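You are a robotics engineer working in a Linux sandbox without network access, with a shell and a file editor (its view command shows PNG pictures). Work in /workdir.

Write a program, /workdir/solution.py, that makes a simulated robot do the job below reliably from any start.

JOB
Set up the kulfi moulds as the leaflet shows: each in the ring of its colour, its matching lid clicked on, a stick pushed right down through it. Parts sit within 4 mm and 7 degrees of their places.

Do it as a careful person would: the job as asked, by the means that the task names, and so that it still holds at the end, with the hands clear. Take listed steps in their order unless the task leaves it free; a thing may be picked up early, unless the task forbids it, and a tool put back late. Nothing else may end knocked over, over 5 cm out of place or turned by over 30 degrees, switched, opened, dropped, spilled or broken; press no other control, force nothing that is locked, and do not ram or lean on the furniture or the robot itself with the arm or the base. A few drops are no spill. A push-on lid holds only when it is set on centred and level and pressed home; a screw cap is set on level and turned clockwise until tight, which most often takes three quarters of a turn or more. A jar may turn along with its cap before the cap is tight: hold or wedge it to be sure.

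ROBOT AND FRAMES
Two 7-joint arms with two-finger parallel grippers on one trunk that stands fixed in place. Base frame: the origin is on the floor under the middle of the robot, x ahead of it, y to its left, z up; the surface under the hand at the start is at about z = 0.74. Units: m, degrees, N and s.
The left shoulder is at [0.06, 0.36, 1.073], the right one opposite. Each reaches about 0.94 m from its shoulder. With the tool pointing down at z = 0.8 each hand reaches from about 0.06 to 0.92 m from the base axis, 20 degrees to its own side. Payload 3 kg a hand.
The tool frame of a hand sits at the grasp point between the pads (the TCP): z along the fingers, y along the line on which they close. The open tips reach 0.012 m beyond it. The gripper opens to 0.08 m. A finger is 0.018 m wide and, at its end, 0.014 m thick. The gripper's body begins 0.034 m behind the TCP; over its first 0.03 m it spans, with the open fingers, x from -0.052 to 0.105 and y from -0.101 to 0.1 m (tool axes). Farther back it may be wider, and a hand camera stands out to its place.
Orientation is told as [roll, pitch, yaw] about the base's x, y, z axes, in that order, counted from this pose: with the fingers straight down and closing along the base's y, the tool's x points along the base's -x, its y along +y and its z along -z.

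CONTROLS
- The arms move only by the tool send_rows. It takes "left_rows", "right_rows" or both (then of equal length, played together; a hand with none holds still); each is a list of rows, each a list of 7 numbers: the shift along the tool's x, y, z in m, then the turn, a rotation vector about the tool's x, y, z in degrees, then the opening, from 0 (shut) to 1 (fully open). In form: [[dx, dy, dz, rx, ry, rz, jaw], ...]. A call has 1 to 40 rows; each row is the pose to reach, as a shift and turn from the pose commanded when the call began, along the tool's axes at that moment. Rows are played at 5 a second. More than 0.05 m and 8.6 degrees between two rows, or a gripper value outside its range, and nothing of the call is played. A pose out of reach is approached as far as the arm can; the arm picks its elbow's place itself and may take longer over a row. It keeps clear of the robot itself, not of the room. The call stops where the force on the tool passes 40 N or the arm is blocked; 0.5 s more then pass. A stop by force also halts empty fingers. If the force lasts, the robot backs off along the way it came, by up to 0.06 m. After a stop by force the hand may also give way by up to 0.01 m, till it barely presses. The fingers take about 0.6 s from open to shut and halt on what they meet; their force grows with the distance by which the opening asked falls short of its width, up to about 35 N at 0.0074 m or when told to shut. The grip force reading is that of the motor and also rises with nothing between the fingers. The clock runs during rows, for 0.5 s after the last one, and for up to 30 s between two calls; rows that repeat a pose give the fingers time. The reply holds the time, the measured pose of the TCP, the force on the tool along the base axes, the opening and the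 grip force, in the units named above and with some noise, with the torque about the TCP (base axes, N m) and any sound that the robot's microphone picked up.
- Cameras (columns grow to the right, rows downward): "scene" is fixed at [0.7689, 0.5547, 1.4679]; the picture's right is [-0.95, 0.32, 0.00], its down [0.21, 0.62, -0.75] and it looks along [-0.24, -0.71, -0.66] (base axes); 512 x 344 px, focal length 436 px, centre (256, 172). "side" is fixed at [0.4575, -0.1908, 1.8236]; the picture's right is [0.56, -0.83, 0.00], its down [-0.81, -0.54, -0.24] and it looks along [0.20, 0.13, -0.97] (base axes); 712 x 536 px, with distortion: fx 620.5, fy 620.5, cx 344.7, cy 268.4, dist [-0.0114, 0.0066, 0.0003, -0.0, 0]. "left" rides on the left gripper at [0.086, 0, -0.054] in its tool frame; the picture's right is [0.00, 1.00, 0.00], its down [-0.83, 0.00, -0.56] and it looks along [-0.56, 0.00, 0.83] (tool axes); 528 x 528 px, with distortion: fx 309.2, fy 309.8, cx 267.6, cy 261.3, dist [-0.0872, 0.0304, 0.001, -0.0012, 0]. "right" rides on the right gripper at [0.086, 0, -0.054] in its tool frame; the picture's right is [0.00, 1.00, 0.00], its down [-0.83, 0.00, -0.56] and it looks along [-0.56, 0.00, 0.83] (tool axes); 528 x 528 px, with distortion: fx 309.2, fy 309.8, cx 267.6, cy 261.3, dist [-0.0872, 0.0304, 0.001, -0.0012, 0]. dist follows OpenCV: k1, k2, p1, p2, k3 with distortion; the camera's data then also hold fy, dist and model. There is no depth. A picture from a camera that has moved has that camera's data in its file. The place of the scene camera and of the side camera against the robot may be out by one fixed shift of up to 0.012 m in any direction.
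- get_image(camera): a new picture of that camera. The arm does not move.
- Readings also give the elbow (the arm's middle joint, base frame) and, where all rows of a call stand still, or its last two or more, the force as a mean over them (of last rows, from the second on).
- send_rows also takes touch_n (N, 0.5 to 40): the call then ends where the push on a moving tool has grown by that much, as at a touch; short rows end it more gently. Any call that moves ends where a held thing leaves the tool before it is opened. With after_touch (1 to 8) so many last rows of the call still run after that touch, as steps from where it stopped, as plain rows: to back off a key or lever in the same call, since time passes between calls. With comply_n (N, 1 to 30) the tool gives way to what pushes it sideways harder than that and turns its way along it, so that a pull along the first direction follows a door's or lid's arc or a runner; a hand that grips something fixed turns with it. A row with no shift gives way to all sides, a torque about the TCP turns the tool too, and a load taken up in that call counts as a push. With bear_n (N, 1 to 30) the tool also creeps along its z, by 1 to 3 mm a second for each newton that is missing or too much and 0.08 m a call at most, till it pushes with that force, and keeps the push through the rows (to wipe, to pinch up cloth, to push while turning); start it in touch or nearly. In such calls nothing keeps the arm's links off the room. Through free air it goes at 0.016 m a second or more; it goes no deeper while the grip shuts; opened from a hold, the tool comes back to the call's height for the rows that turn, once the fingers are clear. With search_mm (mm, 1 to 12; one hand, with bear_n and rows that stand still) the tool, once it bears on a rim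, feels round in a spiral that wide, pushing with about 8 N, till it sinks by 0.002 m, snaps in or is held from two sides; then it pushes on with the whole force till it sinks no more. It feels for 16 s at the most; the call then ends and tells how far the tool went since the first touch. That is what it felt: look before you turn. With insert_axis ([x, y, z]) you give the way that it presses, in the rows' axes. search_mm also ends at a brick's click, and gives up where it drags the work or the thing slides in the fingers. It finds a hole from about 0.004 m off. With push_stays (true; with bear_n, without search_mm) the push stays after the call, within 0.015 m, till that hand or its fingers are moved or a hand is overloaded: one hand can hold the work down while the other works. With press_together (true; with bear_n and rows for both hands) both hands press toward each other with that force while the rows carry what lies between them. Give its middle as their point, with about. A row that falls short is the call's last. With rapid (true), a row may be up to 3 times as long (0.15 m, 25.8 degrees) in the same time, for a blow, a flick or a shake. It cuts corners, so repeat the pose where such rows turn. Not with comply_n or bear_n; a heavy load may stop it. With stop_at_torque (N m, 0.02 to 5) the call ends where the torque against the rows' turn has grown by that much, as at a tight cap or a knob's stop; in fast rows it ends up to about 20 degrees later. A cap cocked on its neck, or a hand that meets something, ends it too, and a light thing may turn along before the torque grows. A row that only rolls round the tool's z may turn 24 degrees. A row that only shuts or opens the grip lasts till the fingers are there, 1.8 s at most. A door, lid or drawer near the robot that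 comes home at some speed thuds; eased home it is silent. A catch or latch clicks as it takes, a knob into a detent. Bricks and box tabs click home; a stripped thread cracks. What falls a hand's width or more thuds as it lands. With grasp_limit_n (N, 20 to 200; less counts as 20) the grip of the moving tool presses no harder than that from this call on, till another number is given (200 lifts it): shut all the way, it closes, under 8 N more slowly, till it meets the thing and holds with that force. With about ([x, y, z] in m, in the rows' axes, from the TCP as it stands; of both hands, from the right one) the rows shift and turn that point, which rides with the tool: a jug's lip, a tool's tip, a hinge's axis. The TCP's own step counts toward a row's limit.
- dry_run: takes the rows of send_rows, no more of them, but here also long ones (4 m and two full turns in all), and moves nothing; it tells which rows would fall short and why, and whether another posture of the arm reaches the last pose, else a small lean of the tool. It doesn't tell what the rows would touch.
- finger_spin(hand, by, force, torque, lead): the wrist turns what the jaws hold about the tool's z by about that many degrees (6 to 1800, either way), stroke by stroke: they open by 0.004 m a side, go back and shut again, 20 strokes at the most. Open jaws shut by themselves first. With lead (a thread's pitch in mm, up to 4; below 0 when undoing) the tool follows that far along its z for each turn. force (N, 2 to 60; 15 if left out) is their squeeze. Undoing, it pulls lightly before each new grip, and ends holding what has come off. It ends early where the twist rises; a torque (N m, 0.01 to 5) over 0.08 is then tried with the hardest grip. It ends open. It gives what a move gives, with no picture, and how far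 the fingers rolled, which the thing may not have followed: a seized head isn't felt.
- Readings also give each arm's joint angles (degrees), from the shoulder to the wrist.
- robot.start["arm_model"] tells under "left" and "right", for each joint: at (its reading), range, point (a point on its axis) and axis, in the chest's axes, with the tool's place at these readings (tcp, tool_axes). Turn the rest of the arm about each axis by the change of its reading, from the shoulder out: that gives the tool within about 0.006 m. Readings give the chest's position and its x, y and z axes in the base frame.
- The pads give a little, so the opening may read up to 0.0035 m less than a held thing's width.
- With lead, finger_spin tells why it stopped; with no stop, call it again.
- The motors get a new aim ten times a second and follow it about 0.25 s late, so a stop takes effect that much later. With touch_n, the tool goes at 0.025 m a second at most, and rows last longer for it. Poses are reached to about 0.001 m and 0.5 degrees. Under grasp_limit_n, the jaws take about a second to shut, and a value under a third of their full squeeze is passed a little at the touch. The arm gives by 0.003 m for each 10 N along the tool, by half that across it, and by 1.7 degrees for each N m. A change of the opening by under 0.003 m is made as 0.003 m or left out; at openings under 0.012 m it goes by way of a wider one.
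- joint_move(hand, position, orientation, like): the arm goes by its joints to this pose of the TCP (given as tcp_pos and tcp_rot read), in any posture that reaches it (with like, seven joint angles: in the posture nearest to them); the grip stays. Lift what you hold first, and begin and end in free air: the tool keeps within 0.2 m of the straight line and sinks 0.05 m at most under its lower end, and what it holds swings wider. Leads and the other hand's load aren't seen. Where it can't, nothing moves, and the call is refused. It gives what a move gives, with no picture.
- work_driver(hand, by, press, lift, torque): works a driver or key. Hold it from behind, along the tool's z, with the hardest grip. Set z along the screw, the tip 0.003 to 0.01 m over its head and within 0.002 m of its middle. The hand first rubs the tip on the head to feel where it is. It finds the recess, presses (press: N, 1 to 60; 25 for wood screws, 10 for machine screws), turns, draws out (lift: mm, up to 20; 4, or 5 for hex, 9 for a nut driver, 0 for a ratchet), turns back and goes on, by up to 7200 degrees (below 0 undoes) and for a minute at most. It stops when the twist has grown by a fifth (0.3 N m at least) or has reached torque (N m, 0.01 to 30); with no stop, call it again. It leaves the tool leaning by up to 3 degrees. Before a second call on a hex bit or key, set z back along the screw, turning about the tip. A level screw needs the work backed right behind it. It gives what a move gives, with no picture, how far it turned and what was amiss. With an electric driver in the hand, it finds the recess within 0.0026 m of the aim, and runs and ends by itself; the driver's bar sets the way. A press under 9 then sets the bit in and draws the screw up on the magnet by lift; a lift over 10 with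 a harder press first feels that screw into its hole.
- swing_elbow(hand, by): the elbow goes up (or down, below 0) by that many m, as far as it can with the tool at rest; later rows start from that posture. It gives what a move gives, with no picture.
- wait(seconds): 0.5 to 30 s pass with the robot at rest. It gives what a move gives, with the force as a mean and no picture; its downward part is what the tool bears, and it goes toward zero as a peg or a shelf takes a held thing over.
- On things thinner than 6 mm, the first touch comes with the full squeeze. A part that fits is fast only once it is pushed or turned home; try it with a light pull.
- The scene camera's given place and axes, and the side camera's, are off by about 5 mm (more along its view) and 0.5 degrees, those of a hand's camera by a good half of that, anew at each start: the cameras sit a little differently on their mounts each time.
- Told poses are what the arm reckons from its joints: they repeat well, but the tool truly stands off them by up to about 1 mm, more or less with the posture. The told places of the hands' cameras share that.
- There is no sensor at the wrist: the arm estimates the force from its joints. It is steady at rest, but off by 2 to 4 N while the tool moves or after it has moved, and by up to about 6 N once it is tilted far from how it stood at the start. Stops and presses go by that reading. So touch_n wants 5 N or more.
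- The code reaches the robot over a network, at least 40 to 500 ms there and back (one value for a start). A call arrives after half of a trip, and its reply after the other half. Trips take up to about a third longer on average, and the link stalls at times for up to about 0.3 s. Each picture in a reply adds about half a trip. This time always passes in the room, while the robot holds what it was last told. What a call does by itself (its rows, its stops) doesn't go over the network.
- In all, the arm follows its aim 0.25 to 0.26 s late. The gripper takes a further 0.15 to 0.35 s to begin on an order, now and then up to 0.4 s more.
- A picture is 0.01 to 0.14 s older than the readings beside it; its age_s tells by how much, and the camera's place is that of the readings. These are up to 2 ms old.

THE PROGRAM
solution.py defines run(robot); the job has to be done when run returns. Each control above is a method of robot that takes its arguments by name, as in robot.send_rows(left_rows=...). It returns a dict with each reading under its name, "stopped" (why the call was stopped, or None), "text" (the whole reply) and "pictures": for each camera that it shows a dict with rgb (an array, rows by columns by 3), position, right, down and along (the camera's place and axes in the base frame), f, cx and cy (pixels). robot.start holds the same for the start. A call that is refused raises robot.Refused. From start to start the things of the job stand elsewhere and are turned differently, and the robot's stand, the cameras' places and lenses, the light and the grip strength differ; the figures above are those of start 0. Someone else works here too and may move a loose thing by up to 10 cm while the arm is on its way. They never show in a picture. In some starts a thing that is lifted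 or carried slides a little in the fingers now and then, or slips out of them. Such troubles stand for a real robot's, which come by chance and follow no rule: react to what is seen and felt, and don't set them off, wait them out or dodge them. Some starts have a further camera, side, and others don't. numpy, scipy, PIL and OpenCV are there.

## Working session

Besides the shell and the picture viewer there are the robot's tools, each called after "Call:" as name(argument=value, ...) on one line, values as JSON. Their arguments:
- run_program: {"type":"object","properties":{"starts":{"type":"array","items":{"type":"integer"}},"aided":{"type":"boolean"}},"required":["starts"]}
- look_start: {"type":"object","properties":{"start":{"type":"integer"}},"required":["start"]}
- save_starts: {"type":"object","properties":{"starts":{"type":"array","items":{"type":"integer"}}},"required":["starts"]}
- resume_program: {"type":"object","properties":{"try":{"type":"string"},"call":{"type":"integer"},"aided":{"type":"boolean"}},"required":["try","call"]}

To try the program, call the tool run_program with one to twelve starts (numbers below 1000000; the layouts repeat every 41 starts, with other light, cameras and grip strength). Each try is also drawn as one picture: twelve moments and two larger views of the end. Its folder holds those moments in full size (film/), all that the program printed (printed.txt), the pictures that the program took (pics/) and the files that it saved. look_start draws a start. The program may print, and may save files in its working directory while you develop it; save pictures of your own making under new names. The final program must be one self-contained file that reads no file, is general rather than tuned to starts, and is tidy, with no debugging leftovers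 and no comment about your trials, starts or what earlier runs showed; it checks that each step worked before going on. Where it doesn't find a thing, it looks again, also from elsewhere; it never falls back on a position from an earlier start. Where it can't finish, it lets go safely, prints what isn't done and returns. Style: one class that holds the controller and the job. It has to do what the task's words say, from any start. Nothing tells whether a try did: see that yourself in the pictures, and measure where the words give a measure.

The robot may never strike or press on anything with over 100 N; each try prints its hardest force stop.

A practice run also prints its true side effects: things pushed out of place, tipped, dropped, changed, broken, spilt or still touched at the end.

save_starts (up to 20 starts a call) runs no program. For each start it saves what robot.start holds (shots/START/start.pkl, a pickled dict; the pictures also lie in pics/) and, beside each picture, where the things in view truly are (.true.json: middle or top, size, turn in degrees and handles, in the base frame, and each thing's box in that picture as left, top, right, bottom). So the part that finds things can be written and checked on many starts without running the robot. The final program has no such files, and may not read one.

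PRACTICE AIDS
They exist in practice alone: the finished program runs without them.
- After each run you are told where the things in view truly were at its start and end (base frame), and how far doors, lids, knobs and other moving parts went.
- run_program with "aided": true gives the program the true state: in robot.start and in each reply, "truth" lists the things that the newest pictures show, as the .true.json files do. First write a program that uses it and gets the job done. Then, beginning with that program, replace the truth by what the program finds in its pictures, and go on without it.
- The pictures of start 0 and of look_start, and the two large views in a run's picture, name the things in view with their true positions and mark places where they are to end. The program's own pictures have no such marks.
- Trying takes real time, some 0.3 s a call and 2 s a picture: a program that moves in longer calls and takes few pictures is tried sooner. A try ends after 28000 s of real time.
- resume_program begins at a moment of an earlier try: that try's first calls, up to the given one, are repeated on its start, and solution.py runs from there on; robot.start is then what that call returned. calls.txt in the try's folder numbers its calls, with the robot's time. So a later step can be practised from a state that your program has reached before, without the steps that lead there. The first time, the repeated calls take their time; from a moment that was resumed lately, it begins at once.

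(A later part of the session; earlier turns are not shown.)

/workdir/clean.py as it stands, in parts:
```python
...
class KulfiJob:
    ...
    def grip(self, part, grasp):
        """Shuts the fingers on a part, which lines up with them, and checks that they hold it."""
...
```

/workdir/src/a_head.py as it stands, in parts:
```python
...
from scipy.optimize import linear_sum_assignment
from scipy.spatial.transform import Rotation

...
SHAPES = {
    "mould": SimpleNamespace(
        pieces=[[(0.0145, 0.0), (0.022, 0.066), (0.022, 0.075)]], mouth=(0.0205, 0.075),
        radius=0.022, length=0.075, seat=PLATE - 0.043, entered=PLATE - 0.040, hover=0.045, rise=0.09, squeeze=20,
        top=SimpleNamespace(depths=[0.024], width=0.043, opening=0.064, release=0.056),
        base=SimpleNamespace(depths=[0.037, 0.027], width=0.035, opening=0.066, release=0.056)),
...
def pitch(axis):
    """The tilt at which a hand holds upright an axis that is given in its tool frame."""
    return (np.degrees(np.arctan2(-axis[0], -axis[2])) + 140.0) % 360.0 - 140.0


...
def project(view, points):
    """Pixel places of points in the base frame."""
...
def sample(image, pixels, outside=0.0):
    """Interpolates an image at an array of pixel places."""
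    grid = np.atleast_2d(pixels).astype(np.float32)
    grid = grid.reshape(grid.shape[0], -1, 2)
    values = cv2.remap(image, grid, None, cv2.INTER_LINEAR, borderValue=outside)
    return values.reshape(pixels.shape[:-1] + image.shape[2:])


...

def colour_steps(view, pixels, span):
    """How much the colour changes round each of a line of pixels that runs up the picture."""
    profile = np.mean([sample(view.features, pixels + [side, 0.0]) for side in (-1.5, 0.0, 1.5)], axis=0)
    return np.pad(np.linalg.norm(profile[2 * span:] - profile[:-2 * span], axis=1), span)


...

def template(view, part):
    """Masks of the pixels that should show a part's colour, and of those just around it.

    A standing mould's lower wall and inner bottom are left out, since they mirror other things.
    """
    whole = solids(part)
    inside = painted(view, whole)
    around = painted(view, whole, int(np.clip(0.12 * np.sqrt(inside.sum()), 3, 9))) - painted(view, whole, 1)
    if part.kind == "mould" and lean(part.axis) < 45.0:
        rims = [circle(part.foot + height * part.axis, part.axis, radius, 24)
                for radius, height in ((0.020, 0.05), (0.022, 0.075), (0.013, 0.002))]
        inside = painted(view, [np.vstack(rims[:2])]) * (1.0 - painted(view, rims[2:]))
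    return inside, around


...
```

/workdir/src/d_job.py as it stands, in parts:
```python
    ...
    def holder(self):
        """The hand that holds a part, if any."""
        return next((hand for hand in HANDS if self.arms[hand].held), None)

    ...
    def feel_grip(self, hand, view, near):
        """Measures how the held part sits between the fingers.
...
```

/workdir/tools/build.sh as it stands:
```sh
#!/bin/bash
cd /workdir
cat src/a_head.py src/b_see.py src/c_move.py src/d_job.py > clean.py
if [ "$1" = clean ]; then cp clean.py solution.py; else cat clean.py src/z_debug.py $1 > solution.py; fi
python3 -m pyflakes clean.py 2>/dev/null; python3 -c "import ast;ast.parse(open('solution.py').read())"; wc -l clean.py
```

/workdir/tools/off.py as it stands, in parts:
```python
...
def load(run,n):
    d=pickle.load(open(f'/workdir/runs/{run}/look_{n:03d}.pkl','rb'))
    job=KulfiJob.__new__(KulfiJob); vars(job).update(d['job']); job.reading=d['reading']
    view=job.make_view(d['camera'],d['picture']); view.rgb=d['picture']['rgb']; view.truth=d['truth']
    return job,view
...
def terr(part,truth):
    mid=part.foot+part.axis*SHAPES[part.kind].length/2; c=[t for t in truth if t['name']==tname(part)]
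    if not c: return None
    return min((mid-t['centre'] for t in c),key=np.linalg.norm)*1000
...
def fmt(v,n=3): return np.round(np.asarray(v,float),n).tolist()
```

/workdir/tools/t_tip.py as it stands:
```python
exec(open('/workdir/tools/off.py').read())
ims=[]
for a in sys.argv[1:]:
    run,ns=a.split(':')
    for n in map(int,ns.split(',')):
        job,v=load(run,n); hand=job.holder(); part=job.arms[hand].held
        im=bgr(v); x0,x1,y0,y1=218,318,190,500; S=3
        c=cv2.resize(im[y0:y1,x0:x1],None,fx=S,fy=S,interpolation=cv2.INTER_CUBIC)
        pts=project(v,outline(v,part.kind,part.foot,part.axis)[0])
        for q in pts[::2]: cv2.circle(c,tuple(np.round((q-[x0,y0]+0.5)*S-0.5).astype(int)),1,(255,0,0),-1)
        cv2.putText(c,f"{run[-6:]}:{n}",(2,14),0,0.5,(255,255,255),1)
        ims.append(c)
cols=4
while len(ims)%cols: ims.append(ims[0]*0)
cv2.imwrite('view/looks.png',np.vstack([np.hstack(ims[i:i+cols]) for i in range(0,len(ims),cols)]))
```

View /workdir/view/looks.png

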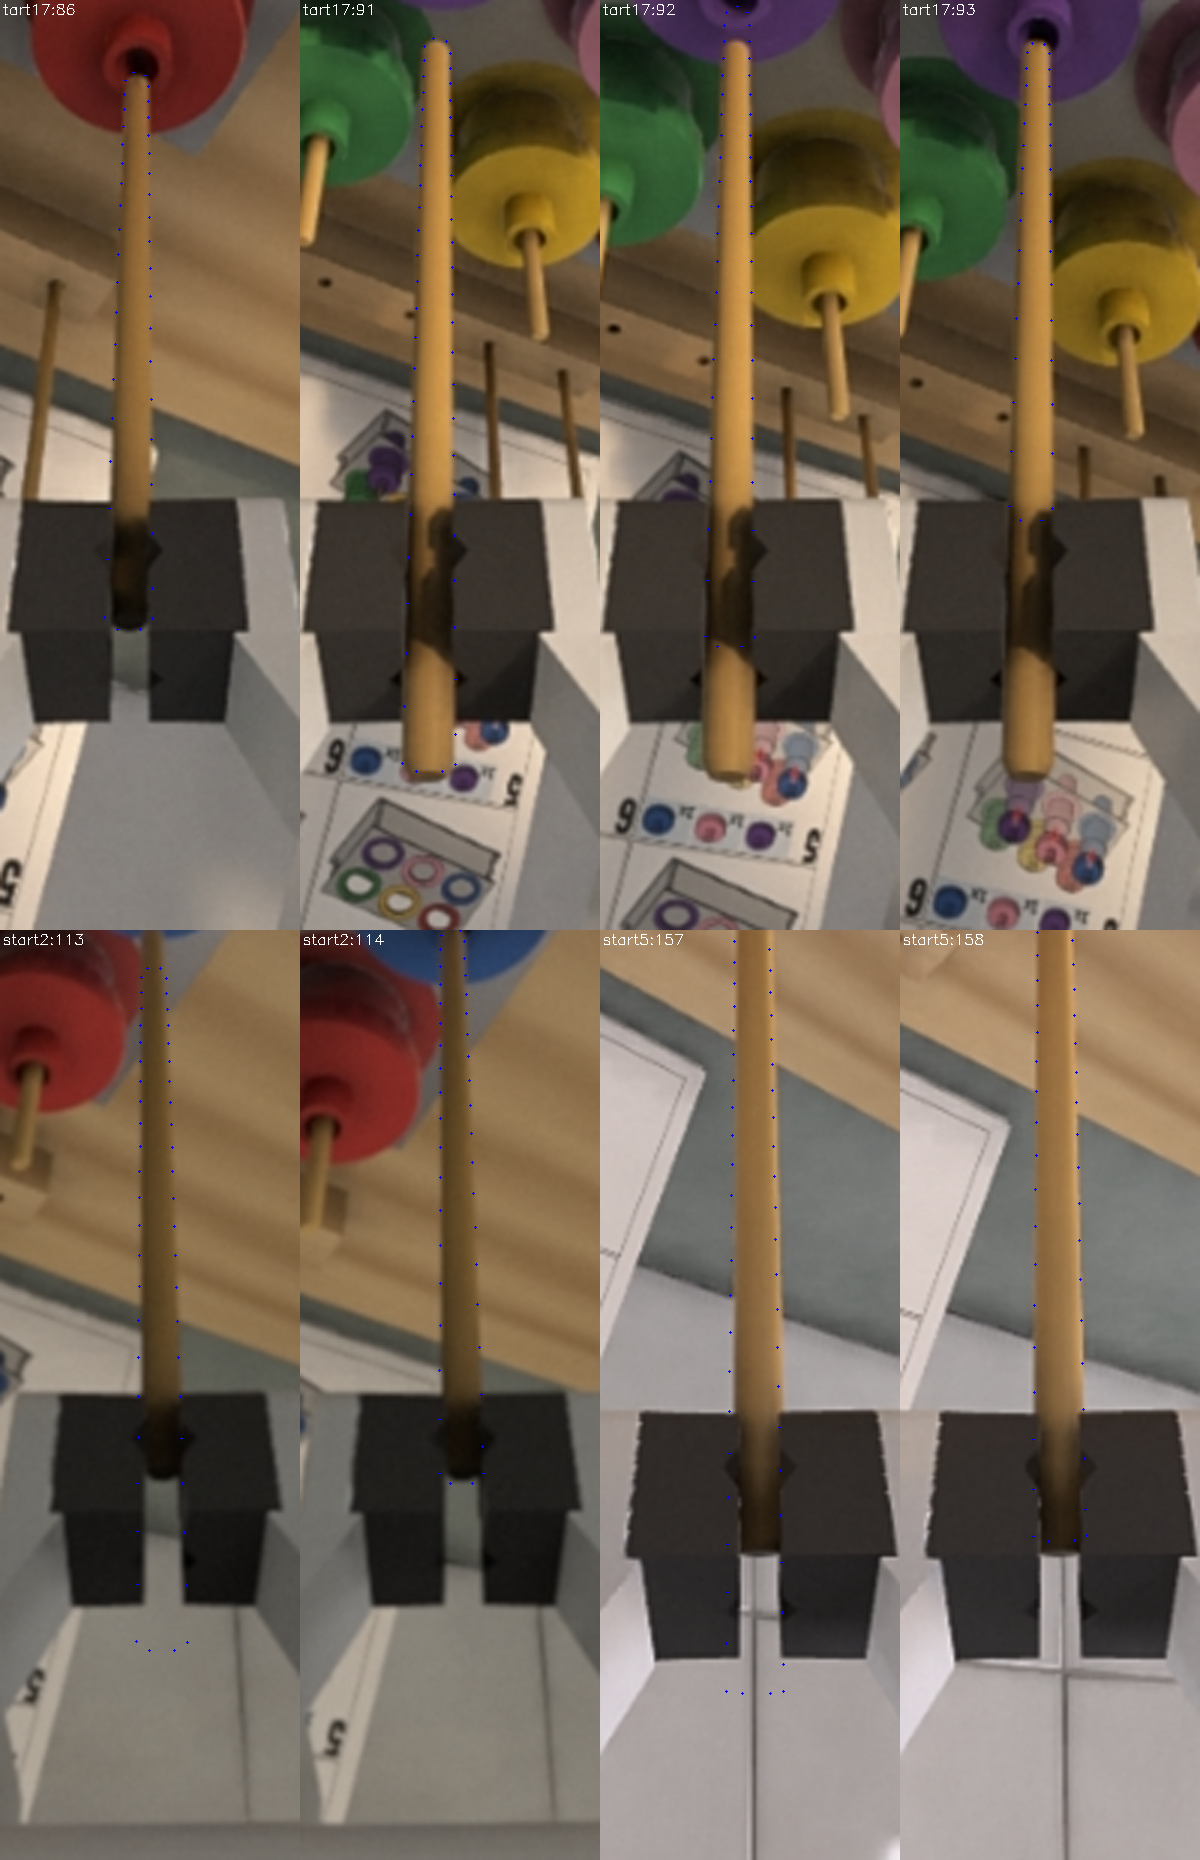

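```bash
cd /workdir; python3 - <<'E'
s=open('src/a_head.py').read()
a=s.index('def colour_steps'); b=s.index('def template')
new='''def profile_along(view, pixels):
    """The features along a line of pixels that runs up the picture."""
    return np.mean([sample(view.features, pixels + [side, 0.0]) for side in (-1.5, 0.0, 1.5)], axis=0)


def steps_in(profile, span):
    """How much a profile changes round each of its places."""
    return np.pad(np.linalg.norm(profile[2 * span:] - profile[:-2 * span], axis=1), span)


def stick_swing(view, tip):
    """By what angle about the closing line a held stick's visible end lies off a supposed tip."""
    angles = np.arange(-20.0, 20.0, 0.15)
    arm = tip + SHAPES["stick"].radius * view.tool[:, 0] - view.tcp
    places = view.tcp + Rotation.from_rotvec(np.radians(angles)[:, None] * view.tool[:, 1]).apply(arm)
    profile = profile_along(view, project(view, places))
    steps = steps_in(60.0 * profile[:, :2] / (profile[:, 2:] + 5.0), 3)
    first = np.argmax(steps > 8.0)
    return angles[first + steps[first:first + 9].argmax()] if steps[first] > 8.0 else 0.0


def stick_slide(view, stick):
    """How far a held stick has slid down.

    Shadows and the background mimic its top end between the fingers, so the place of its tip decides among them.
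    """
    shape, sight = SHAPES["stick"], stick.foot - view.position
    by_tip = (np.radians(stick_swing(view, stick.foot)) * np.linalg.norm(stick.foot - view.tcp)
              * -(sight @ stick.axis) / np.linalg.norm(np.cross(sight, stick.axis)))
    slides = np.arange(shape.top.depths[0] - 0.001, -0.02, -0.0003)
    pixels = project(view, stick.foot - shape.radius * view.tool[:, 0] + (shape.length - slides[:, None]) * stick.axis)
    steps = steps_in(profile_along(view, pixels), 2)[:-5] * (1.0 - 0.65 * sample(view.masks["bamboo"], pixels[5:]))
    peaks, found = find_peaks(steps, height=4.0, distance=6)
    doubts = (np.minimum(np.abs(slides[peaks] - by_tip), 0.004 + np.abs(slides[peaks]))
              + 0.03 / found["peak_heights"])
    return slides[peaks[doubts.argmin()]] if len(peaks) else 0.0


'''
s=s[:a]+new+s[b:]
s=s.replace("from scipy.spatial.transform","from scipy.signal import find_peaks\nfrom scipy.spatial.transform")
open('src/a_head.py','w').write(s)
E
tools/build.sh
cat > tools/t_slide.py <<'E'
exec(open('/workdir/tools/off.py').read())
res={}
for run in sorted(sum([glob.glob('runs/'+g) for g in sys.argv[1:]],[])):
    L=open(run+'/log.txt').read().split('\n'); seen={}; n=None
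    for i,l in enumerate(L):
        if ' look ' in l: n=int(l.split()[2])
        if l.startswith('GRIP') and "stick" in l:
            name=' '.join(l.split()[1:4]); seen[name]=seen.get(name,0)+1
            if seen[name]>3: continue
            job,v=load(run[5:],n); h=job.holder(); part=job.arms[h].held; g=job.arms[h].grip
            e0=terr(part,v.truth); sw=stick_swing(v,part.foot); sl=stick_slide(v,part)
            try: job.feel_grip(h,v,seen[name]>=2)
            except RuntimeError as e: print(run,n,e); continue
            e=terr(part,v.truth); d=(job.arms[h].grip[0]-g[0])*1000
            if e is not None: res.setdefault((part.kind,seen[name]),[]).append([*e,*d])
            if e is not None and np.abs(e).max()>2.0 or np.abs(d).max()>2.5 or abs(sw)>2: print(run,n,name,seen[name],'before',fmt(e0,1) if e0 is not None else None,'after',fmt(e,1) if e is not None else None,'d',fmt(d,1),'swing %.1f slide %.1f pitch %.0f'%(sw,sl*1000,pitch(g[1])))
for k,r in res.items(): r=np.array(r); print(k,len(r),'mean',fmt(r.mean(0),2),'sd',fmt(r.std(0),2))
E
python3 tools/t_slide.py '009*' '010*' '011*'
```

```text
1579 clean.py
runs/009_start0 94 pink ring's stick 2 before [-0.7, 0.4, -0.0] after [-0.9, 0.3, 3.1] d [0.1, -0.0, -3.1] swing -0.8 slide -3.1 pitch 7
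runs/009_start0 98 blue ring's stick 1 before [0.8, 0.4, 0.2] after [0.4, 0.8, 2.4] d [-0.5, 0.7, -2.1] swing -0.8 slide -2.2 pitch 14
runs/010_start1 78 yellow ring's stick 1 before [-0.2, -0.1, 0.3] after [-0.1, -0.2, 1.0] d [-0.1, -0.1, -0.7] swing 2.3 slide -0.7 pitch 7
runs/010_start1 80 yellow ring's stick 3 before [-2.9, -1.7, 0.5] after [-0.4, 0.4, 0.6] d [-7.3, 0.0, 1.0] swing -3.8 slide -0.1 pitch 10
runs/010_start1 120 red ring's stick 1 before [1.3, 0.5, -0.6] after [1.6, 1.1, 0.7] d [-0.2, 0.7, -1.3] swing 2.5 slide -1.3 pitch 7
runs/010_start1 121 red ring's stick 2 before [2.9, 1.1, 0.8] after [2.8, 1.2, 0.6] d [0.2, -0.0, 0.2] swing 0.2 slide 0.2 pitch 7
runs/010_start1 125 purple ring's stick 1 before [1.9, 0.2, -0.6] after [2.3, 0.7, -0.2] d [0.0, 0.8, -0.4] swing 0.5 slide -0.4 pitch -1
runs/010_start1 126 purple ring's stick 2 before [2.6, 0.9, 0.6] after [2.4, 1.1, -0.8] d [0.8, -0.0, 1.4] swing 0.7 slide 1.4 pitch -1
runs/010_start1 135 blue ring's stick 1 before [2.2, 0.5, -0.9] after [2.4, 1.2, 0.0] d [0.0, 0.8, -1.0] swing 0.4 slide -1.0 pitch -1
runs/010_start2 82 yellow ring's stick 2 before [-1.0, 0.3, 0.4] after [-1.1, 0.2, 5.0] d [0.1, -0.1, -4.6] swing -1.3 slide -4.6 pitch 1
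runs/010_start2 83 yellow ring's stick 3 before [-4.0, -1.2, 0.5] after [-0.3, 0.9, 0.7] d [-10.1, 0.0, 0.2] swing -5.3 slide -0.1 pitch 4
runs/010_start2 108 pink ring's stick 1 before [-0.1, 0.3, -0.3] after [-0.2, 0.5, 4.3] d [0.0, 0.2, -4.6] swing -1.3 slide -4.6 pitch -0
runs/010_start2 113 blue ring's stick 1 before [-0.8, 0.6, 19.1] after [-0.8, 0.5, 6.6] d [1.5, -0.1, 12.4] swing 4.3 slide 12.5 pitch 7
runs/010_start4 73 green ring's stick 1 before [-0.2, -0.1, 0.1] after [-0.2, -0.1, 0.5] d [-0.0, 0.1, -0.4] swing 2.9 slide -0.4 pitch 7
runs/010_start4 78 yellow ring's stick 1 before [-0.3, 0.3, -0.3] after [-0.3, 0.3, 2.8] d [-0.8, -0.1, -3.0] swing -1.0 slide -3.1 pitch 14
runs/010_start4 80 yellow ring's stick 3 before [-1.4, -1.3, 0.0] after [1.4, 1.0, 0.3] d [-8.0, -0.0, 2.0] swing -4.3 slide -0.1 pitch 17
runs/010_start4 88 red ring's stick 1 before [-0.9, 0.4, -0.0] after [-0.9, 0.4, 2.8] d [-0.7, -0.1, -2.7] swing -1.0 slide -2.8 pitch 14
runs/010_start4 103 blue ring's stick 1 before [2.6, -0.3, -0.4] after [2.4, -0.6, 2.3] d [-0.7, -0.6, -2.7] swing -0.1 slide -2.8 pitch 14
runs/010_start4 104 blue ring's stick 2 before [2.3, -0.5, 2.1] after [2.1, -0.4, 0.1] d [1.0, 0.0, 1.8] swing 0.8 slide 2.0 pitch 14
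runs/010_start5 101 yellow ring's stick 1 before [0.3, 1.1, -0.2] after [-0.1, 1.5, 2.0] d [-0.5, 0.8, -2.1] swing -0.7 slide -2.2 pitch 14
runs/010_start5 103 yellow ring's stick 3 before [-1.8, 0.1, -0.0] after [0.5, 2.0, 0.2] d [-6.6, 0.0, 1.7] swing -3.5 slide -0.1 pitch 17
runs/010_start5 157 red ring's stick 1 before [1.1, 1.9, 12.5] after [0.9, 2.3, -0.3] d [4.6, 0.4, 12.0] swing 4.9 slide 12.8 pitch 21
runs/010_start5 162 purple ring's stick 1 before [-0.5, -0.2, 0.6] after [-0.8, 0.2, 3.4] d [-1.0, 0.6, -2.6] swing -0.8 slide -2.8 pitch 21
runs/010_start6 80 yellow ring's stick 1 before [0.0, -0.6, -0.4] after [-0.1, -0.4, 0.3] d [-0.1, 0.3, -0.7] swing 2.5 slide -0.7 pitch 7
runs/010_start6 82 yellow ring's stick 3 before [-2.5, -1.8, -0.1] after [-2.4, -1.8, 11.1] d [-1.9, 0.1, -11.0] swing -3.8 slide -11.2 pitch 10
runs/010_start6 101 red ring's stick 1 before [1.2, -1.3, 0.1] after [0.7, -2.0, 0.5] d [-0.0, -1.0, -0.4] swing 2.6 slide -0.4 pitch 6
runs/010_start7 79 yellow ring's stick 1 before [-0.6, -0.1, 0.3] after [-0.4, -0.3, 0.7] d [-0.0, -0.1, -0.4] swing 2.8 slide -0.4 pitch 7
runs/010_start8 85 yellow ring's stick 3 before [-1.8, -0.9, 0.9] after [-1.9, -1.0, 11.5] d [-1.1, 0.1, -10.6] swing -3.2 slide -10.6 pitch 10
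runs/010_start9 90 yellow ring's stick 3 before [-2.6, -1.7, 0.1] after [-2.5, -1.8, 12.8] d [-0.9, 0.0, -12.7] swing -4.0 slide -12.7 pitch 3
runs/010_start9 139 pink ring's stick 1 before [2.3, 0.4, -0.0] after [2.2, 0.5, 0.7] d [-0.1, 0.2, -0.7] swing -0.2 slide -0.7 pitch 7
runs/011_start10 73 green ring's stick 1 before [-0.2, -0.6, -0.2] after [-0.3, -0.3, 0.2] d [-0.0, 0.5, -0.4] swing 2.5 slide -0.4 pitch 7
runs/011_start10 79 yellow ring's stick 1 before [0.4, -0.9, 0.1] after [0.2, -0.5, 0.2] d [-0.0, 0.5, -0.1] swing 2.5 slide -0.1 pitch 7
runs/011_start10 91 purple ring's stick 1 before [-0.8, 0.1, -0.2] after [-0.9, 0.4, 3.2] d [-0.8, 0.4, -3.3] swing -0.7 slide -3.4 pitch 14
runs/011_start12 73 green ring's stick 1 before [0.9, 1.0, -0.1] after [0.7, 1.4, 0.3] d [-0.0, 0.4, -0.4] swing 2.8 slide -0.4 pitch 7
runs/011_start13 73 green ring's stick 1 before [0.9, 0.3, -0.3] after [0.9, 0.3, 0.4] d [-0.1, 0.1, -0.7] swing 2.9 slide -0.7 pitch 7
runs/011_start14 90 green ring's stick 1 before [0.5, -0.1, -0.1] after [0.4, 0.1, 0.6] d [0.0, 0.2, -0.7] swing 2.3 slide -0.7 pitch -1
runs/011_start15 71 green ring's stick 1 before [-0.2, 0.5, 0.0] after [-0.3, 0.6, 0.7] d [-0.1, 0.2, -0.7] swing 3.1 slide -0.7 pitch 7
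runs/011_start15 77 yellow ring's stick 1 before [-0.7, 0.0, -0.0] after [-0.8, 0.1, 2.8] d [-0.7, 0.2, -2.7] swing -1.0 slide -2.8 pitch 14
runs/011_start16 99 red ring's stick 1 before [0.0, 0.4, -0.5] after [0.2, 0.6, 0.2] d [-0.1, 0.3, -0.7] swing 2.3 slide -0.7 pitch 7
runs/011_start17 73 green ring's stick 1 before [0.6, 1.1, 0.2] after [0.6, 1.0, 1.2] d [-0.0, -0.1, -1.0] swing 2.0 slide -1.0 pitch 0
runs/011_start17 85 red ring's stick 1 before [0.2, 1.2, 15.3] after [0.5, 1.0, 2.5] d [-0.1, -0.4, 12.8] swing 3.4 slide 12.8 pitch -0
runs/011_start17 92 purple ring's stick 2 before [1.5, 0.4, -12.2] after [1.7, 0.5, 0.8] d [-2.0, -0.0, -12.8] swing -3.7 slide -13.0 pitch 7
runs/011_start17 93 purple ring's stick 3 before [6.9, 4.1, -28.9] after [6.2, 3.7, -29.7] d [1.3, -0.1, 0.8] swing 0.7 slide 0.8 pitch 0
runs/011_start19 96 purple ring's stick 1 before [-0.3, 0.8, 0.0] after [-0.2, 0.6, 3.1] d [-0.4, -0.2, -3.1] swing -0.8 slide -3.1 pitch 7
runs/011_start20 81 yellow ring's stick 1 before [-0.0, 0.3, 0.1] after [-0.4, 0.7, 0.5] d [-0.1, 0.8, -0.4] swing 2.6 slide -0.4 pitch 7
runs/011_start20 87 red ring's stick 1 before [0.8, 0.5, 0.1] after [0.4, 1.0, 0.2] d [-0.0, 0.6, -0.1] swing 3.1 slide -0.1 pitch 7
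runs/011_start21 91 green ring's stick 1 before [-0.2, 0.3, 17.2] after [-0.2, 0.2, 0.8] d [-0.1, -0.1, 16.4] swing 4.1 slide 16.4 pitch -0
('stick', 1) 130 mean [0.37, 0.24, 0.69, -0.03, 0.04, -0.24] sd [0.74, 0.69, 1.05, 0.46, 0.41, 2.6]
('stick', 2) 130 mean [0.33, 0.19, 0.39, 0.33, -0.01, -0.14] sd [0.7, 0.68, 0.78, 0.58, 0.05, 1.34]
('stick', 3) 13 mean [0.32, 0.29, 0.59, -2.26, 0.02, -2.21] sd [2.16, 1.5, 9.99, 4.02, 0.05, 5.11]
```

```bash
cd /workdir; cat > tools/t_slide2.py <<'E'
exec(open('/workdir/tools/off.py').read())
rows=[]
for run in sorted(sum([glob.glob('runs/'+g) for g in sys.argv[1:]],[])):
    L=open(run+'/log.txt').read().split('\n'); seen={}; n=None
    for i,l in enumerate(L):
        if ' look ' in l: n=int(l.split()[2])
        if l.startswith('GRIP') and "stick" in l:
            name=' '.join(l.split()[1:4]); seen[name]=seen.get(name,0)+1
            if seen[name]>2: continue
            job,v=load(run[5:],n); h=job.holder(); stick=job.arms[h].held
            e0=terr(stick,v.truth)
            if e0 is None: continue
            shape=SHAPES['stick']; sight=stick.foot-v.position
            by_tip = (np.radians(stick_swing(v, stick.foot)) * np.linalg.norm(stick.foot - v.tcp) * -(sight @ stick.axis) / np.linalg.norm(np.cross(sight, stick.axis)))
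            slides = np.arange(shape.top.depths[0] - 0.001, -0.008, -0.0003)
            pixels = project(v, stick.foot - shape.radius * v.tool[:, 0] + (shape.length - slides[:, None]) * stick.axis)
            rows.append(dict(run=run,n=n,k=seen[name],true=e0[2]/1000,by_tip=by_tip,slides=slides,prof=profile_along(v,pixels),bam=sample(v.masks['bamboo'],pixels)))
pickle.dump(rows,open('view/slides.pkl','wb'))
E
python3 tools/t_slide2.py '009*' '010*' '011*'
cat > tools/t_slide3.py <<'E'
exec(open('/workdir/tools/off.py').read())
rows=pickle.load(open('view/slides.pkl','rb'))
im=np.full((8*150,1500,3),255,np.uint8); rng=np.random.default_rng(0)
for i,r in enumerate(rows):
    p=r['prof']; st=steps_in(60*p[:,:2]/(p[:,2:]+5),2)
    c,k=i%3,(i//3)%8
    cv2.polylines(im,[np.column_stack([c*500+350-(r['slides']-r['true'])*1000*12,k*150+145-np.minimum(st,60)*2.3]).astype(np.int32)],False,tuple(int(x) for x in rng.integers(0,200,3)))
    for lev in (0,10,20): cv2.line(im,(c*500,k*150+145-int(lev*2.3)),(c*500+490,k*150+145-int(lev*2.3)),(200,200,200))
    cv2.line(im,(c*500+350,k*150),(c*500+350,k*150+145),(200,200,200))
cv2.imwrite('view/plot.png',im)
print(np.round([r['by_tip']*1000-r['true']*1000 for r in rows if r['k']==1]).astype(int))
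print(np.round([r['by_tip']*1000-r['true']*1000 for r in rows if r['k']==2]).astype(int))
E
python3 tools/t_slide3.py
```

```text
[ 5  5 -3 -1 -3 -2  7  6  5 -2 -2  2  4  8  9  3  2  2  3  5 -3 -3 -4 -5
  9 -2 -3 -1 -1  0 -1 -2  1 -3 -1  1  5  9  9  2  2 -2  5  9  5  2  1  5
  4 -3 -1 -2 -2 -1  4  2  1 -1 -1  2  9  8 -1 -2 -1  0  2  2 -1 -1  2  1
  9 -2  0  1  0 -1 10 -2 -1 -1  0  0  9 -2 -1  1  3  1 10 -3 -1  0  1  1
  8  0  1  2  7  4 -3  0 -2  1  6  5  2 -3  3  3  6 -2  2 -3 -3  1  4  9
 10  2  2 -1 -2  2 -1  1  1  1]
[ 1  0 -1  0 -3 -1  2  0  2  1  0  1  1  0  0  2  0  1 -2 -5 -1 -1 -2  2
  0  0 -1  0  0  0  0 -1  0 -1 -2  0  1  0  1  3  1  0  1 -1 -1  2  1  1
  0  0  0  1 -1  0  1 -1  0  1  0  1 -1 -1  1 -1  0  0  1  0  1  0  2  1
  1  0  1  2  1 -1  2  0  1 -1  0  0  2 -1  1  0  2  1  1 -2  1 -1 -1  2
  0  0  0  1  0  0 -1 -2 -1 -1  0  1  3  0  3  1  1 -1  0 -1 -2 -1  0 -1
  2  4  1  0  1 -1  0  1 -2  2]
```

View /workdir/view/plot.png

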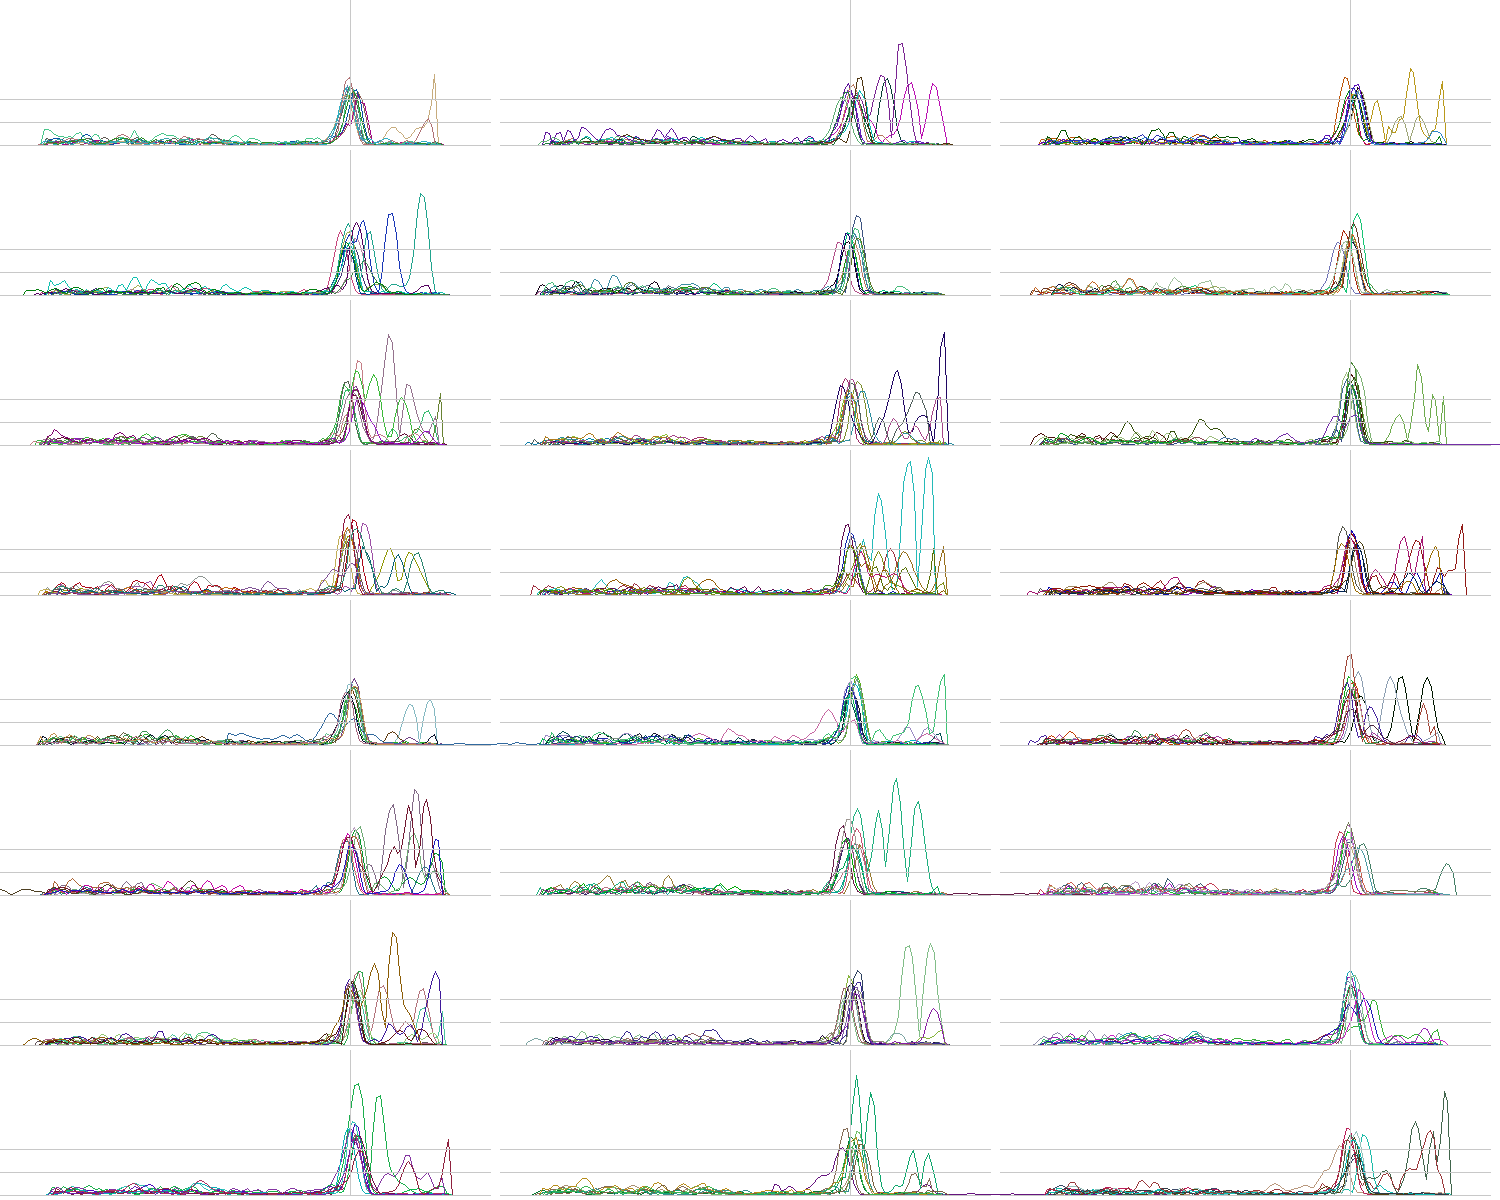

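```bash
cd /workdir; cat > tools/t_slide4.py <<'E'
exec(open('/workdir/tools/off.py').read())
rows=pickle.load(open('view/slides.pkl','rb'))
for reg in (2,5):
 for span in (2,3,4,5):
  pre=[];pk=[]
  for r in rows:
    p=r['prof']; st=steps_in(60*p[:,:2]/(p[:,2:]+reg),span); d=(r['slides']-r['true'])*1000
    if (d>3.5).any(): pre.append(st[d>3.5].max())
    pk.append(st[np.abs(d)<2].max() if (np.abs(d)<2).any() else 99)
  print(reg,span,'noise',np.round(np.sort(pre)[-8:]),'peaks',np.round(np.sort(pk)[:14]))
for span,th in ((4,14),(4,16),(5,16),(5,18)):
  err=[]
  for r in rows:
    p=r['prof']; st=steps_in(60*p[:,:2]/(p[:,2:]+5),span)*(r['slides']<max(r['by_tip'],0)+0.007)
    t=min(th,0.7*st.max()); f=np.argmax(st>t); s=r['slides'][f+st[f:f+7].argmax()]
    err.append((s-r['true'])*1000)
    if abs(err[-1])>1.5: print('  ',r['run'],r['n'],r['k'],'%.1f true %.1f'%(err[-1],r['true']*1000))
  print(span,th,np.mean(err),np.std(err))
E
python3 tools/t_slide4.py
```

```text
2 2 noise [10. 10. 10. 10. 11. 11. 11. 14.] peaks [11. 12. 17. 17. 18. 18. 19. 19. 19. 21. 21. 21. 21. 21.]
2 3 noise [12. 12. 12. 13. 13. 14. 14. 17.] peaks [11. 13. 20. 22. 22. 23. 23. 24. 24. 25. 25. 25. 25. 25.]
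2 4 noise [13. 14. 14. 14. 14. 16. 17. 22.] peaks [11. 12. 21. 23. 23. 24. 24. 25. 25. 26. 26. 26. 27. 27.]
2 5 noise [14. 15. 15. 15. 16. 18. 19. 23.] peaks [11. 13. 21. 23. 24. 25. 25. 26. 26. 26. 26. 26. 27. 27.]
5 2 noise [ 8.  8.  8.  8.  9.  9.  9. 11.] peaks [ 9. 12. 13. 14. 14. 15. 15. 16. 17. 18. 19. 19. 19. 20.]
5 3 noise [ 9.  9.  9.  9.  9. 10. 11. 14.] peaks [10. 13. 17. 17. 18. 18. 19. 19. 20. 22. 22. 22. 23. 23.]
5 4 noise [ 9. 10. 10. 10. 11. 11. 12. 18.] peaks [11. 11. 19. 21. 21. 22. 22. 22. 23. 23. 24. 24. 24. 24.]
5 5 noise [10. 11. 11. 11. 11. 12. 15. 19.] peaks [11. 11. 19. 21. 23. 23. 23. 24. 24. 24. 24. 24. 25. 25.]
   runs/010_start1 135 1 -3.1 true -0.9
   runs/010_start4 103 1 -2.1 true -0.4
   runs/010_start7 101 2 -1.7 true 1.0
   runs/011_start10 103 1 -6.4 true -0.3
   runs/011_start17 86 2 2.1 true 0.5
   runs/011_start17 92 2 12.7 true -12.2
4 14 -0.12363030109784712 1.0600698853174868
   runs/010_start1 135 1 -3.1 true -0.9
   runs/010_start4 103 1 -2.1 true -0.4
   runs/010_start7 101 2 -1.7 true 1.0
   runs/010_start9 139 1 -1.6 true -0.0
   runs/011_start10 103 1 -6.4 true -0.3
   runs/011_start17 86 2 2.1 true 0.5
   runs/011_start17 92 2 12.7 true -12.2
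4 16 -0.12478414725169329 1.061494613461086
   runs/009_start3 78 1 -1.7 true 0.4
   runs/009_start3 83 1 -1.7 true 0.7
   runs/010_start1 131 2 -1.6 true 1.2
   runs/010_start1 135 1 -2.8 true -0.9
   runs/010_start6 116 1 -1.8 true 0.5
   runs/010_start7 101 2 -1.7 true 1.0
   runs/011_start10 103 1 -3.4 true -0.3
   runs/011_start17 92 2 12.4 true -12.2
5 16 -0.05439953186707754 1.0326042579853525
   runs/009_start3 78 1 -1.7 true 0.4
   runs/009_start3 83 1 -1.7 true 0.7
   runs/010_start1 131 2 -1.6 true 1.2
   runs/010_start1 135 1 -2.8 true -0.9
   runs/010_start6 116 1 -1.8 true 0.5
   runs/010_start7 101 2 -2.0 true 1.0
   runs/011_start10 103 1 -3.4 true -0.3
   runs/011_start17 92 2 12.4 true -12.2
5 18 -0.08209183955938539 1.0478646579565436
```

```bash
cd /workdir; python3 tools/t_tip.py 011_start10:103,104 010_start1:135 010_start4:103; python3 -c "
import cv2; im=cv2.imread('view/looks.png'); cv2.imwrite('view/looks.png',im[450:930])"
```

```text
(no output)
```

View /workdir/view/looks.png

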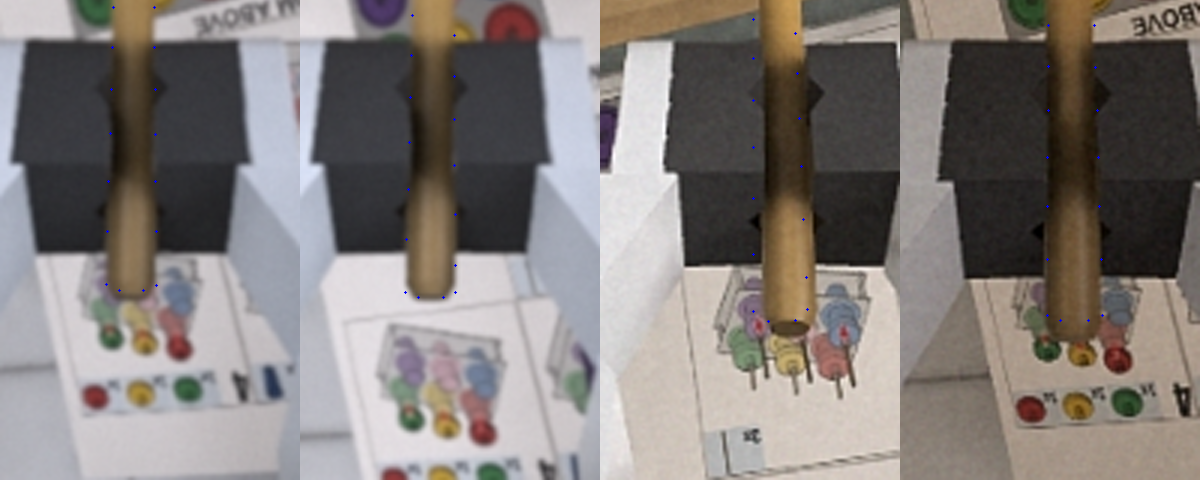

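```bash
cd /workdir; python3 - <<'E'
s=open('src/a_head.py').read()
a=s.index('def profile_along'); b=s.index('def template')
new='''def tint_steps(view, points, span):
    """How much the tint, regardless of shade, changes round each point of a line that runs up the picture."""
    pixels = project(view, points)
    profile = np.mean([sample(view.features, pixels + [side, 0.0]) for side in (-1.5, 0.0, 1.5)], axis=0)
    tint = 60.0 * profile[:, :2] / (profile[:, 2:] + 5.0)
    return np.pad(np.linalg.norm(tint[2 * span:] - tint[:-2 * span], axis=1), span)


def first_peak(places, steps, least):
    """The place of the first step of some strength, or zero if there is none."""
    first = np.argmax(steps > least)
    return places[first + steps[first:first + 8].argmax()] if steps[first] > least else 0.0


def stick_swing(view, tip):
    """By what angle about the closing line a held stick's visible end lies off a supposed tip."""
    angles = np.arange(-20.0, 20.0, 0.15)
    arm = tip + SHAPES["stick"].radius * view.tool[:, 0] - view.tcp
    points = view.tcp + Rotation.from_rotvec(np.radians(angles)[:, None] * view.tool[:, 1]).apply(arm)
    return first_peak(angles, tint_steps(view, points, 3), 8.0)


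def stick_slide(view, stick):
    """How far a held stick has slid down, from where its top end shows, and as far as its tip bears that out."""
    shape, sight = SHAPES["stick"], stick.foot - view.position
    by_tip = (np.radians(stick_swing(view, stick.foot)) * np.linalg.norm(stick.foot - view.tcp)
              * -(sight @ stick.axis) / np.linalg.norm(np.cross(sight, stick.axis)))
    slides = np.arange(np.clip(by_tip + 0.008, 0.008, shape.top.depths[0]), -0.012, -0.0003)
    back = stick.foot - shape.radius * view.tool[:, 0]
    steps = tint_steps(view, back + (shape.length - slides[:, None]) * stick.axis, 4)
    return first_peak(slides, steps, np.clip(0.7 * steps.max(), 6.0, 14.0))


'''
s=s[:a]+new+s[b:]
s=s.replace("from scipy.signal import find_peaks\n","")
open('src/a_head.py','w').write(s)
E
tools/build.sh; python3 tools/t_slide.py '009*' '010*' '011*' | grep -v "swing [23]\.[0-9] slide -\?[01]\."
```

```text
1573 clean.py
runs/010_start1 80 yellow ring's stick 3 before [-2.9, -1.7, 0.5] after [-0.3, 0.4, 0.0] d [-7.5, 0.0, 1.6] swing -3.8 slide 0.5 pitch 10
runs/010_start1 121 red ring's stick 2 before [2.9, 1.1, 0.8] after [2.9, 1.2, 0.7] d [0.2, -0.0, 0.1] swing 0.2 slide 0.1 pitch 7
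runs/010_start1 125 purple ring's stick 1 before [1.9, 0.2, -0.6] after [2.3, 0.7, -0.2] d [0.0, 0.8, -0.4] swing 0.4 slide -0.4 pitch -1
runs/010_start1 126 purple ring's stick 2 before [2.6, 0.9, 0.6] after [2.3, 1.2, 0.4] d [1.1, -0.0, 0.1] swing 0.5 slide 0.1 pitch -1
runs/010_start1 135 blue ring's stick 1 before [2.2, 0.5, -0.9] after [2.4, 1.2, 3.0] d [0.0, 0.8, -4.0] swing 0.2 slide -4.0 pitch -1
runs/010_start2 83 yellow ring's stick 3 before [-4.0, -1.2, 0.5] after [-0.2, 0.9, 0.4] d [-10.1, 0.0, 0.5] swing -5.3 slide 0.2 pitch 4
runs/010_start2 113 blue ring's stick 1 before [-0.8, 0.6, 19.1] after [-0.7, 0.5, -1.2] d [2.4, -0.2, 20.2] swing 4.1 slide 20.3 pitch 7
runs/010_start4 80 yellow ring's stick 3 before [-1.4, -1.3, 0.0] after [1.4, 1.0, -0.0] d [-8.0, 0.1, 2.3] swing -4.3 slide 0.2 pitch 17
runs/010_start4 103 blue ring's stick 1 before [2.6, -0.3, -0.4] after [2.4, -0.6, 2.3] d [-0.7, -0.6, -2.7] swing -0.1 slide -2.8 pitch 14
runs/010_start4 104 blue ring's stick 2 before [2.3, -0.5, 2.1] after [2.3, -0.6, -0.4] d [0.5, 0.0, 2.4] swing 0.7 slide 2.5 pitch 14
runs/010_start5 103 yellow ring's stick 3 before [-1.8, 0.1, -0.0] after [0.5, 2.0, 0.2] d [-6.6, 0.0, 1.7] swing -3.5 slide -0.1 pitch 17
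runs/010_start5 157 red ring's stick 1 before [1.1, 1.9, 12.5] after [0.9, 2.3, -0.7] d [4.7, 0.4, 12.4] swing 4.7 slide 13.3 pitch 21
runs/010_start6 82 yellow ring's stick 3 before [-2.5, -1.8, -0.1] after [0.0, 0.3, -0.2] d [-7.2, 0.0, 1.2] swing -3.8 slide 0.2 pitch 10
runs/010_start8 85 yellow ring's stick 3 before [-1.8, -0.9, 0.9] after [0.9, 0.1, 0.4] d [-6.3, 0.0, 1.4] swing -3.2 slide 0.5 pitch 10
runs/010_start9 90 yellow ring's stick 3 before [-2.6, -1.7, 0.1] after [0.2, -0.0, 0.0] d [-7.6, 0.0, 0.3] swing -4.0 slide 0.2 pitch 3
runs/010_start9 139 pink ring's stick 1 before [2.3, 0.4, -0.0] after [2.2, 0.5, 1.6] d [-0.2, 0.2, -1.6] swing -0.2 slide -1.6 pitch 7
runs/011_start10 103 blue ring's stick 1 before [0.9, -0.8, -0.3] after [0.9, -0.9, 7.0] d [-1.7, -0.1, -7.1] swing -0.1 slide -7.3 pitch 14
runs/011_start17 85 red ring's stick 1 before [0.2, 1.2, 15.3] after [0.5, 1.0, -0.5] d [-0.1, -0.4, 15.8] swing 3.4 slide 15.8 pitch -0
runs/011_start17 86 red ring's stick 2 before [0.8, 1.1, 0.5] after [1.4, 1.4, -2.1] d [-1.5, 0.1, 2.6] swing -0.2 slide 2.6 pitch -0
runs/011_start17 92 purple ring's stick 2 before [1.5, 0.4, -12.2] after [5.2, 2.5, -12.5] d [-8.4, 0.0, 1.3] swing -3.8 slide 0.5 pitch 7
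runs/011_start17 93 purple ring's stick 3 before [6.9, 4.1, -28.9] after [6.1, 3.7, -28.9] d [1.7, -0.1, -0.0] swing 0.7 slide 0.0 pitch 0
runs/011_start21 91 green ring's stick 1 before [-0.2, 0.3, 17.2] after [-0.2, 0.2, -0.6] d [-0.1, -0.1, 17.7] swing 4.0 slide 17.7 pitch -0
('stick', 1) 130 mean [0.37, 0.24, 0.26, 0.03, 0.04, 0.18] sd [0.74, 0.69, 0.86, 0.49, 0.41, 3.09]
('stick', 2) 130 mean [0.48, 0.26, 0.01, 0.03, -0.01, 0.28] sd [0.78, 0.73, 1.25, 1.01, 0.05, 0.66]
('stick', 3) 13 mean [0.94, 0.69, -2.14, -3.59, 0.03, 0.7] sd [1.6, 1.13, 7.73, 4.44, 0.04, 0.95]
```

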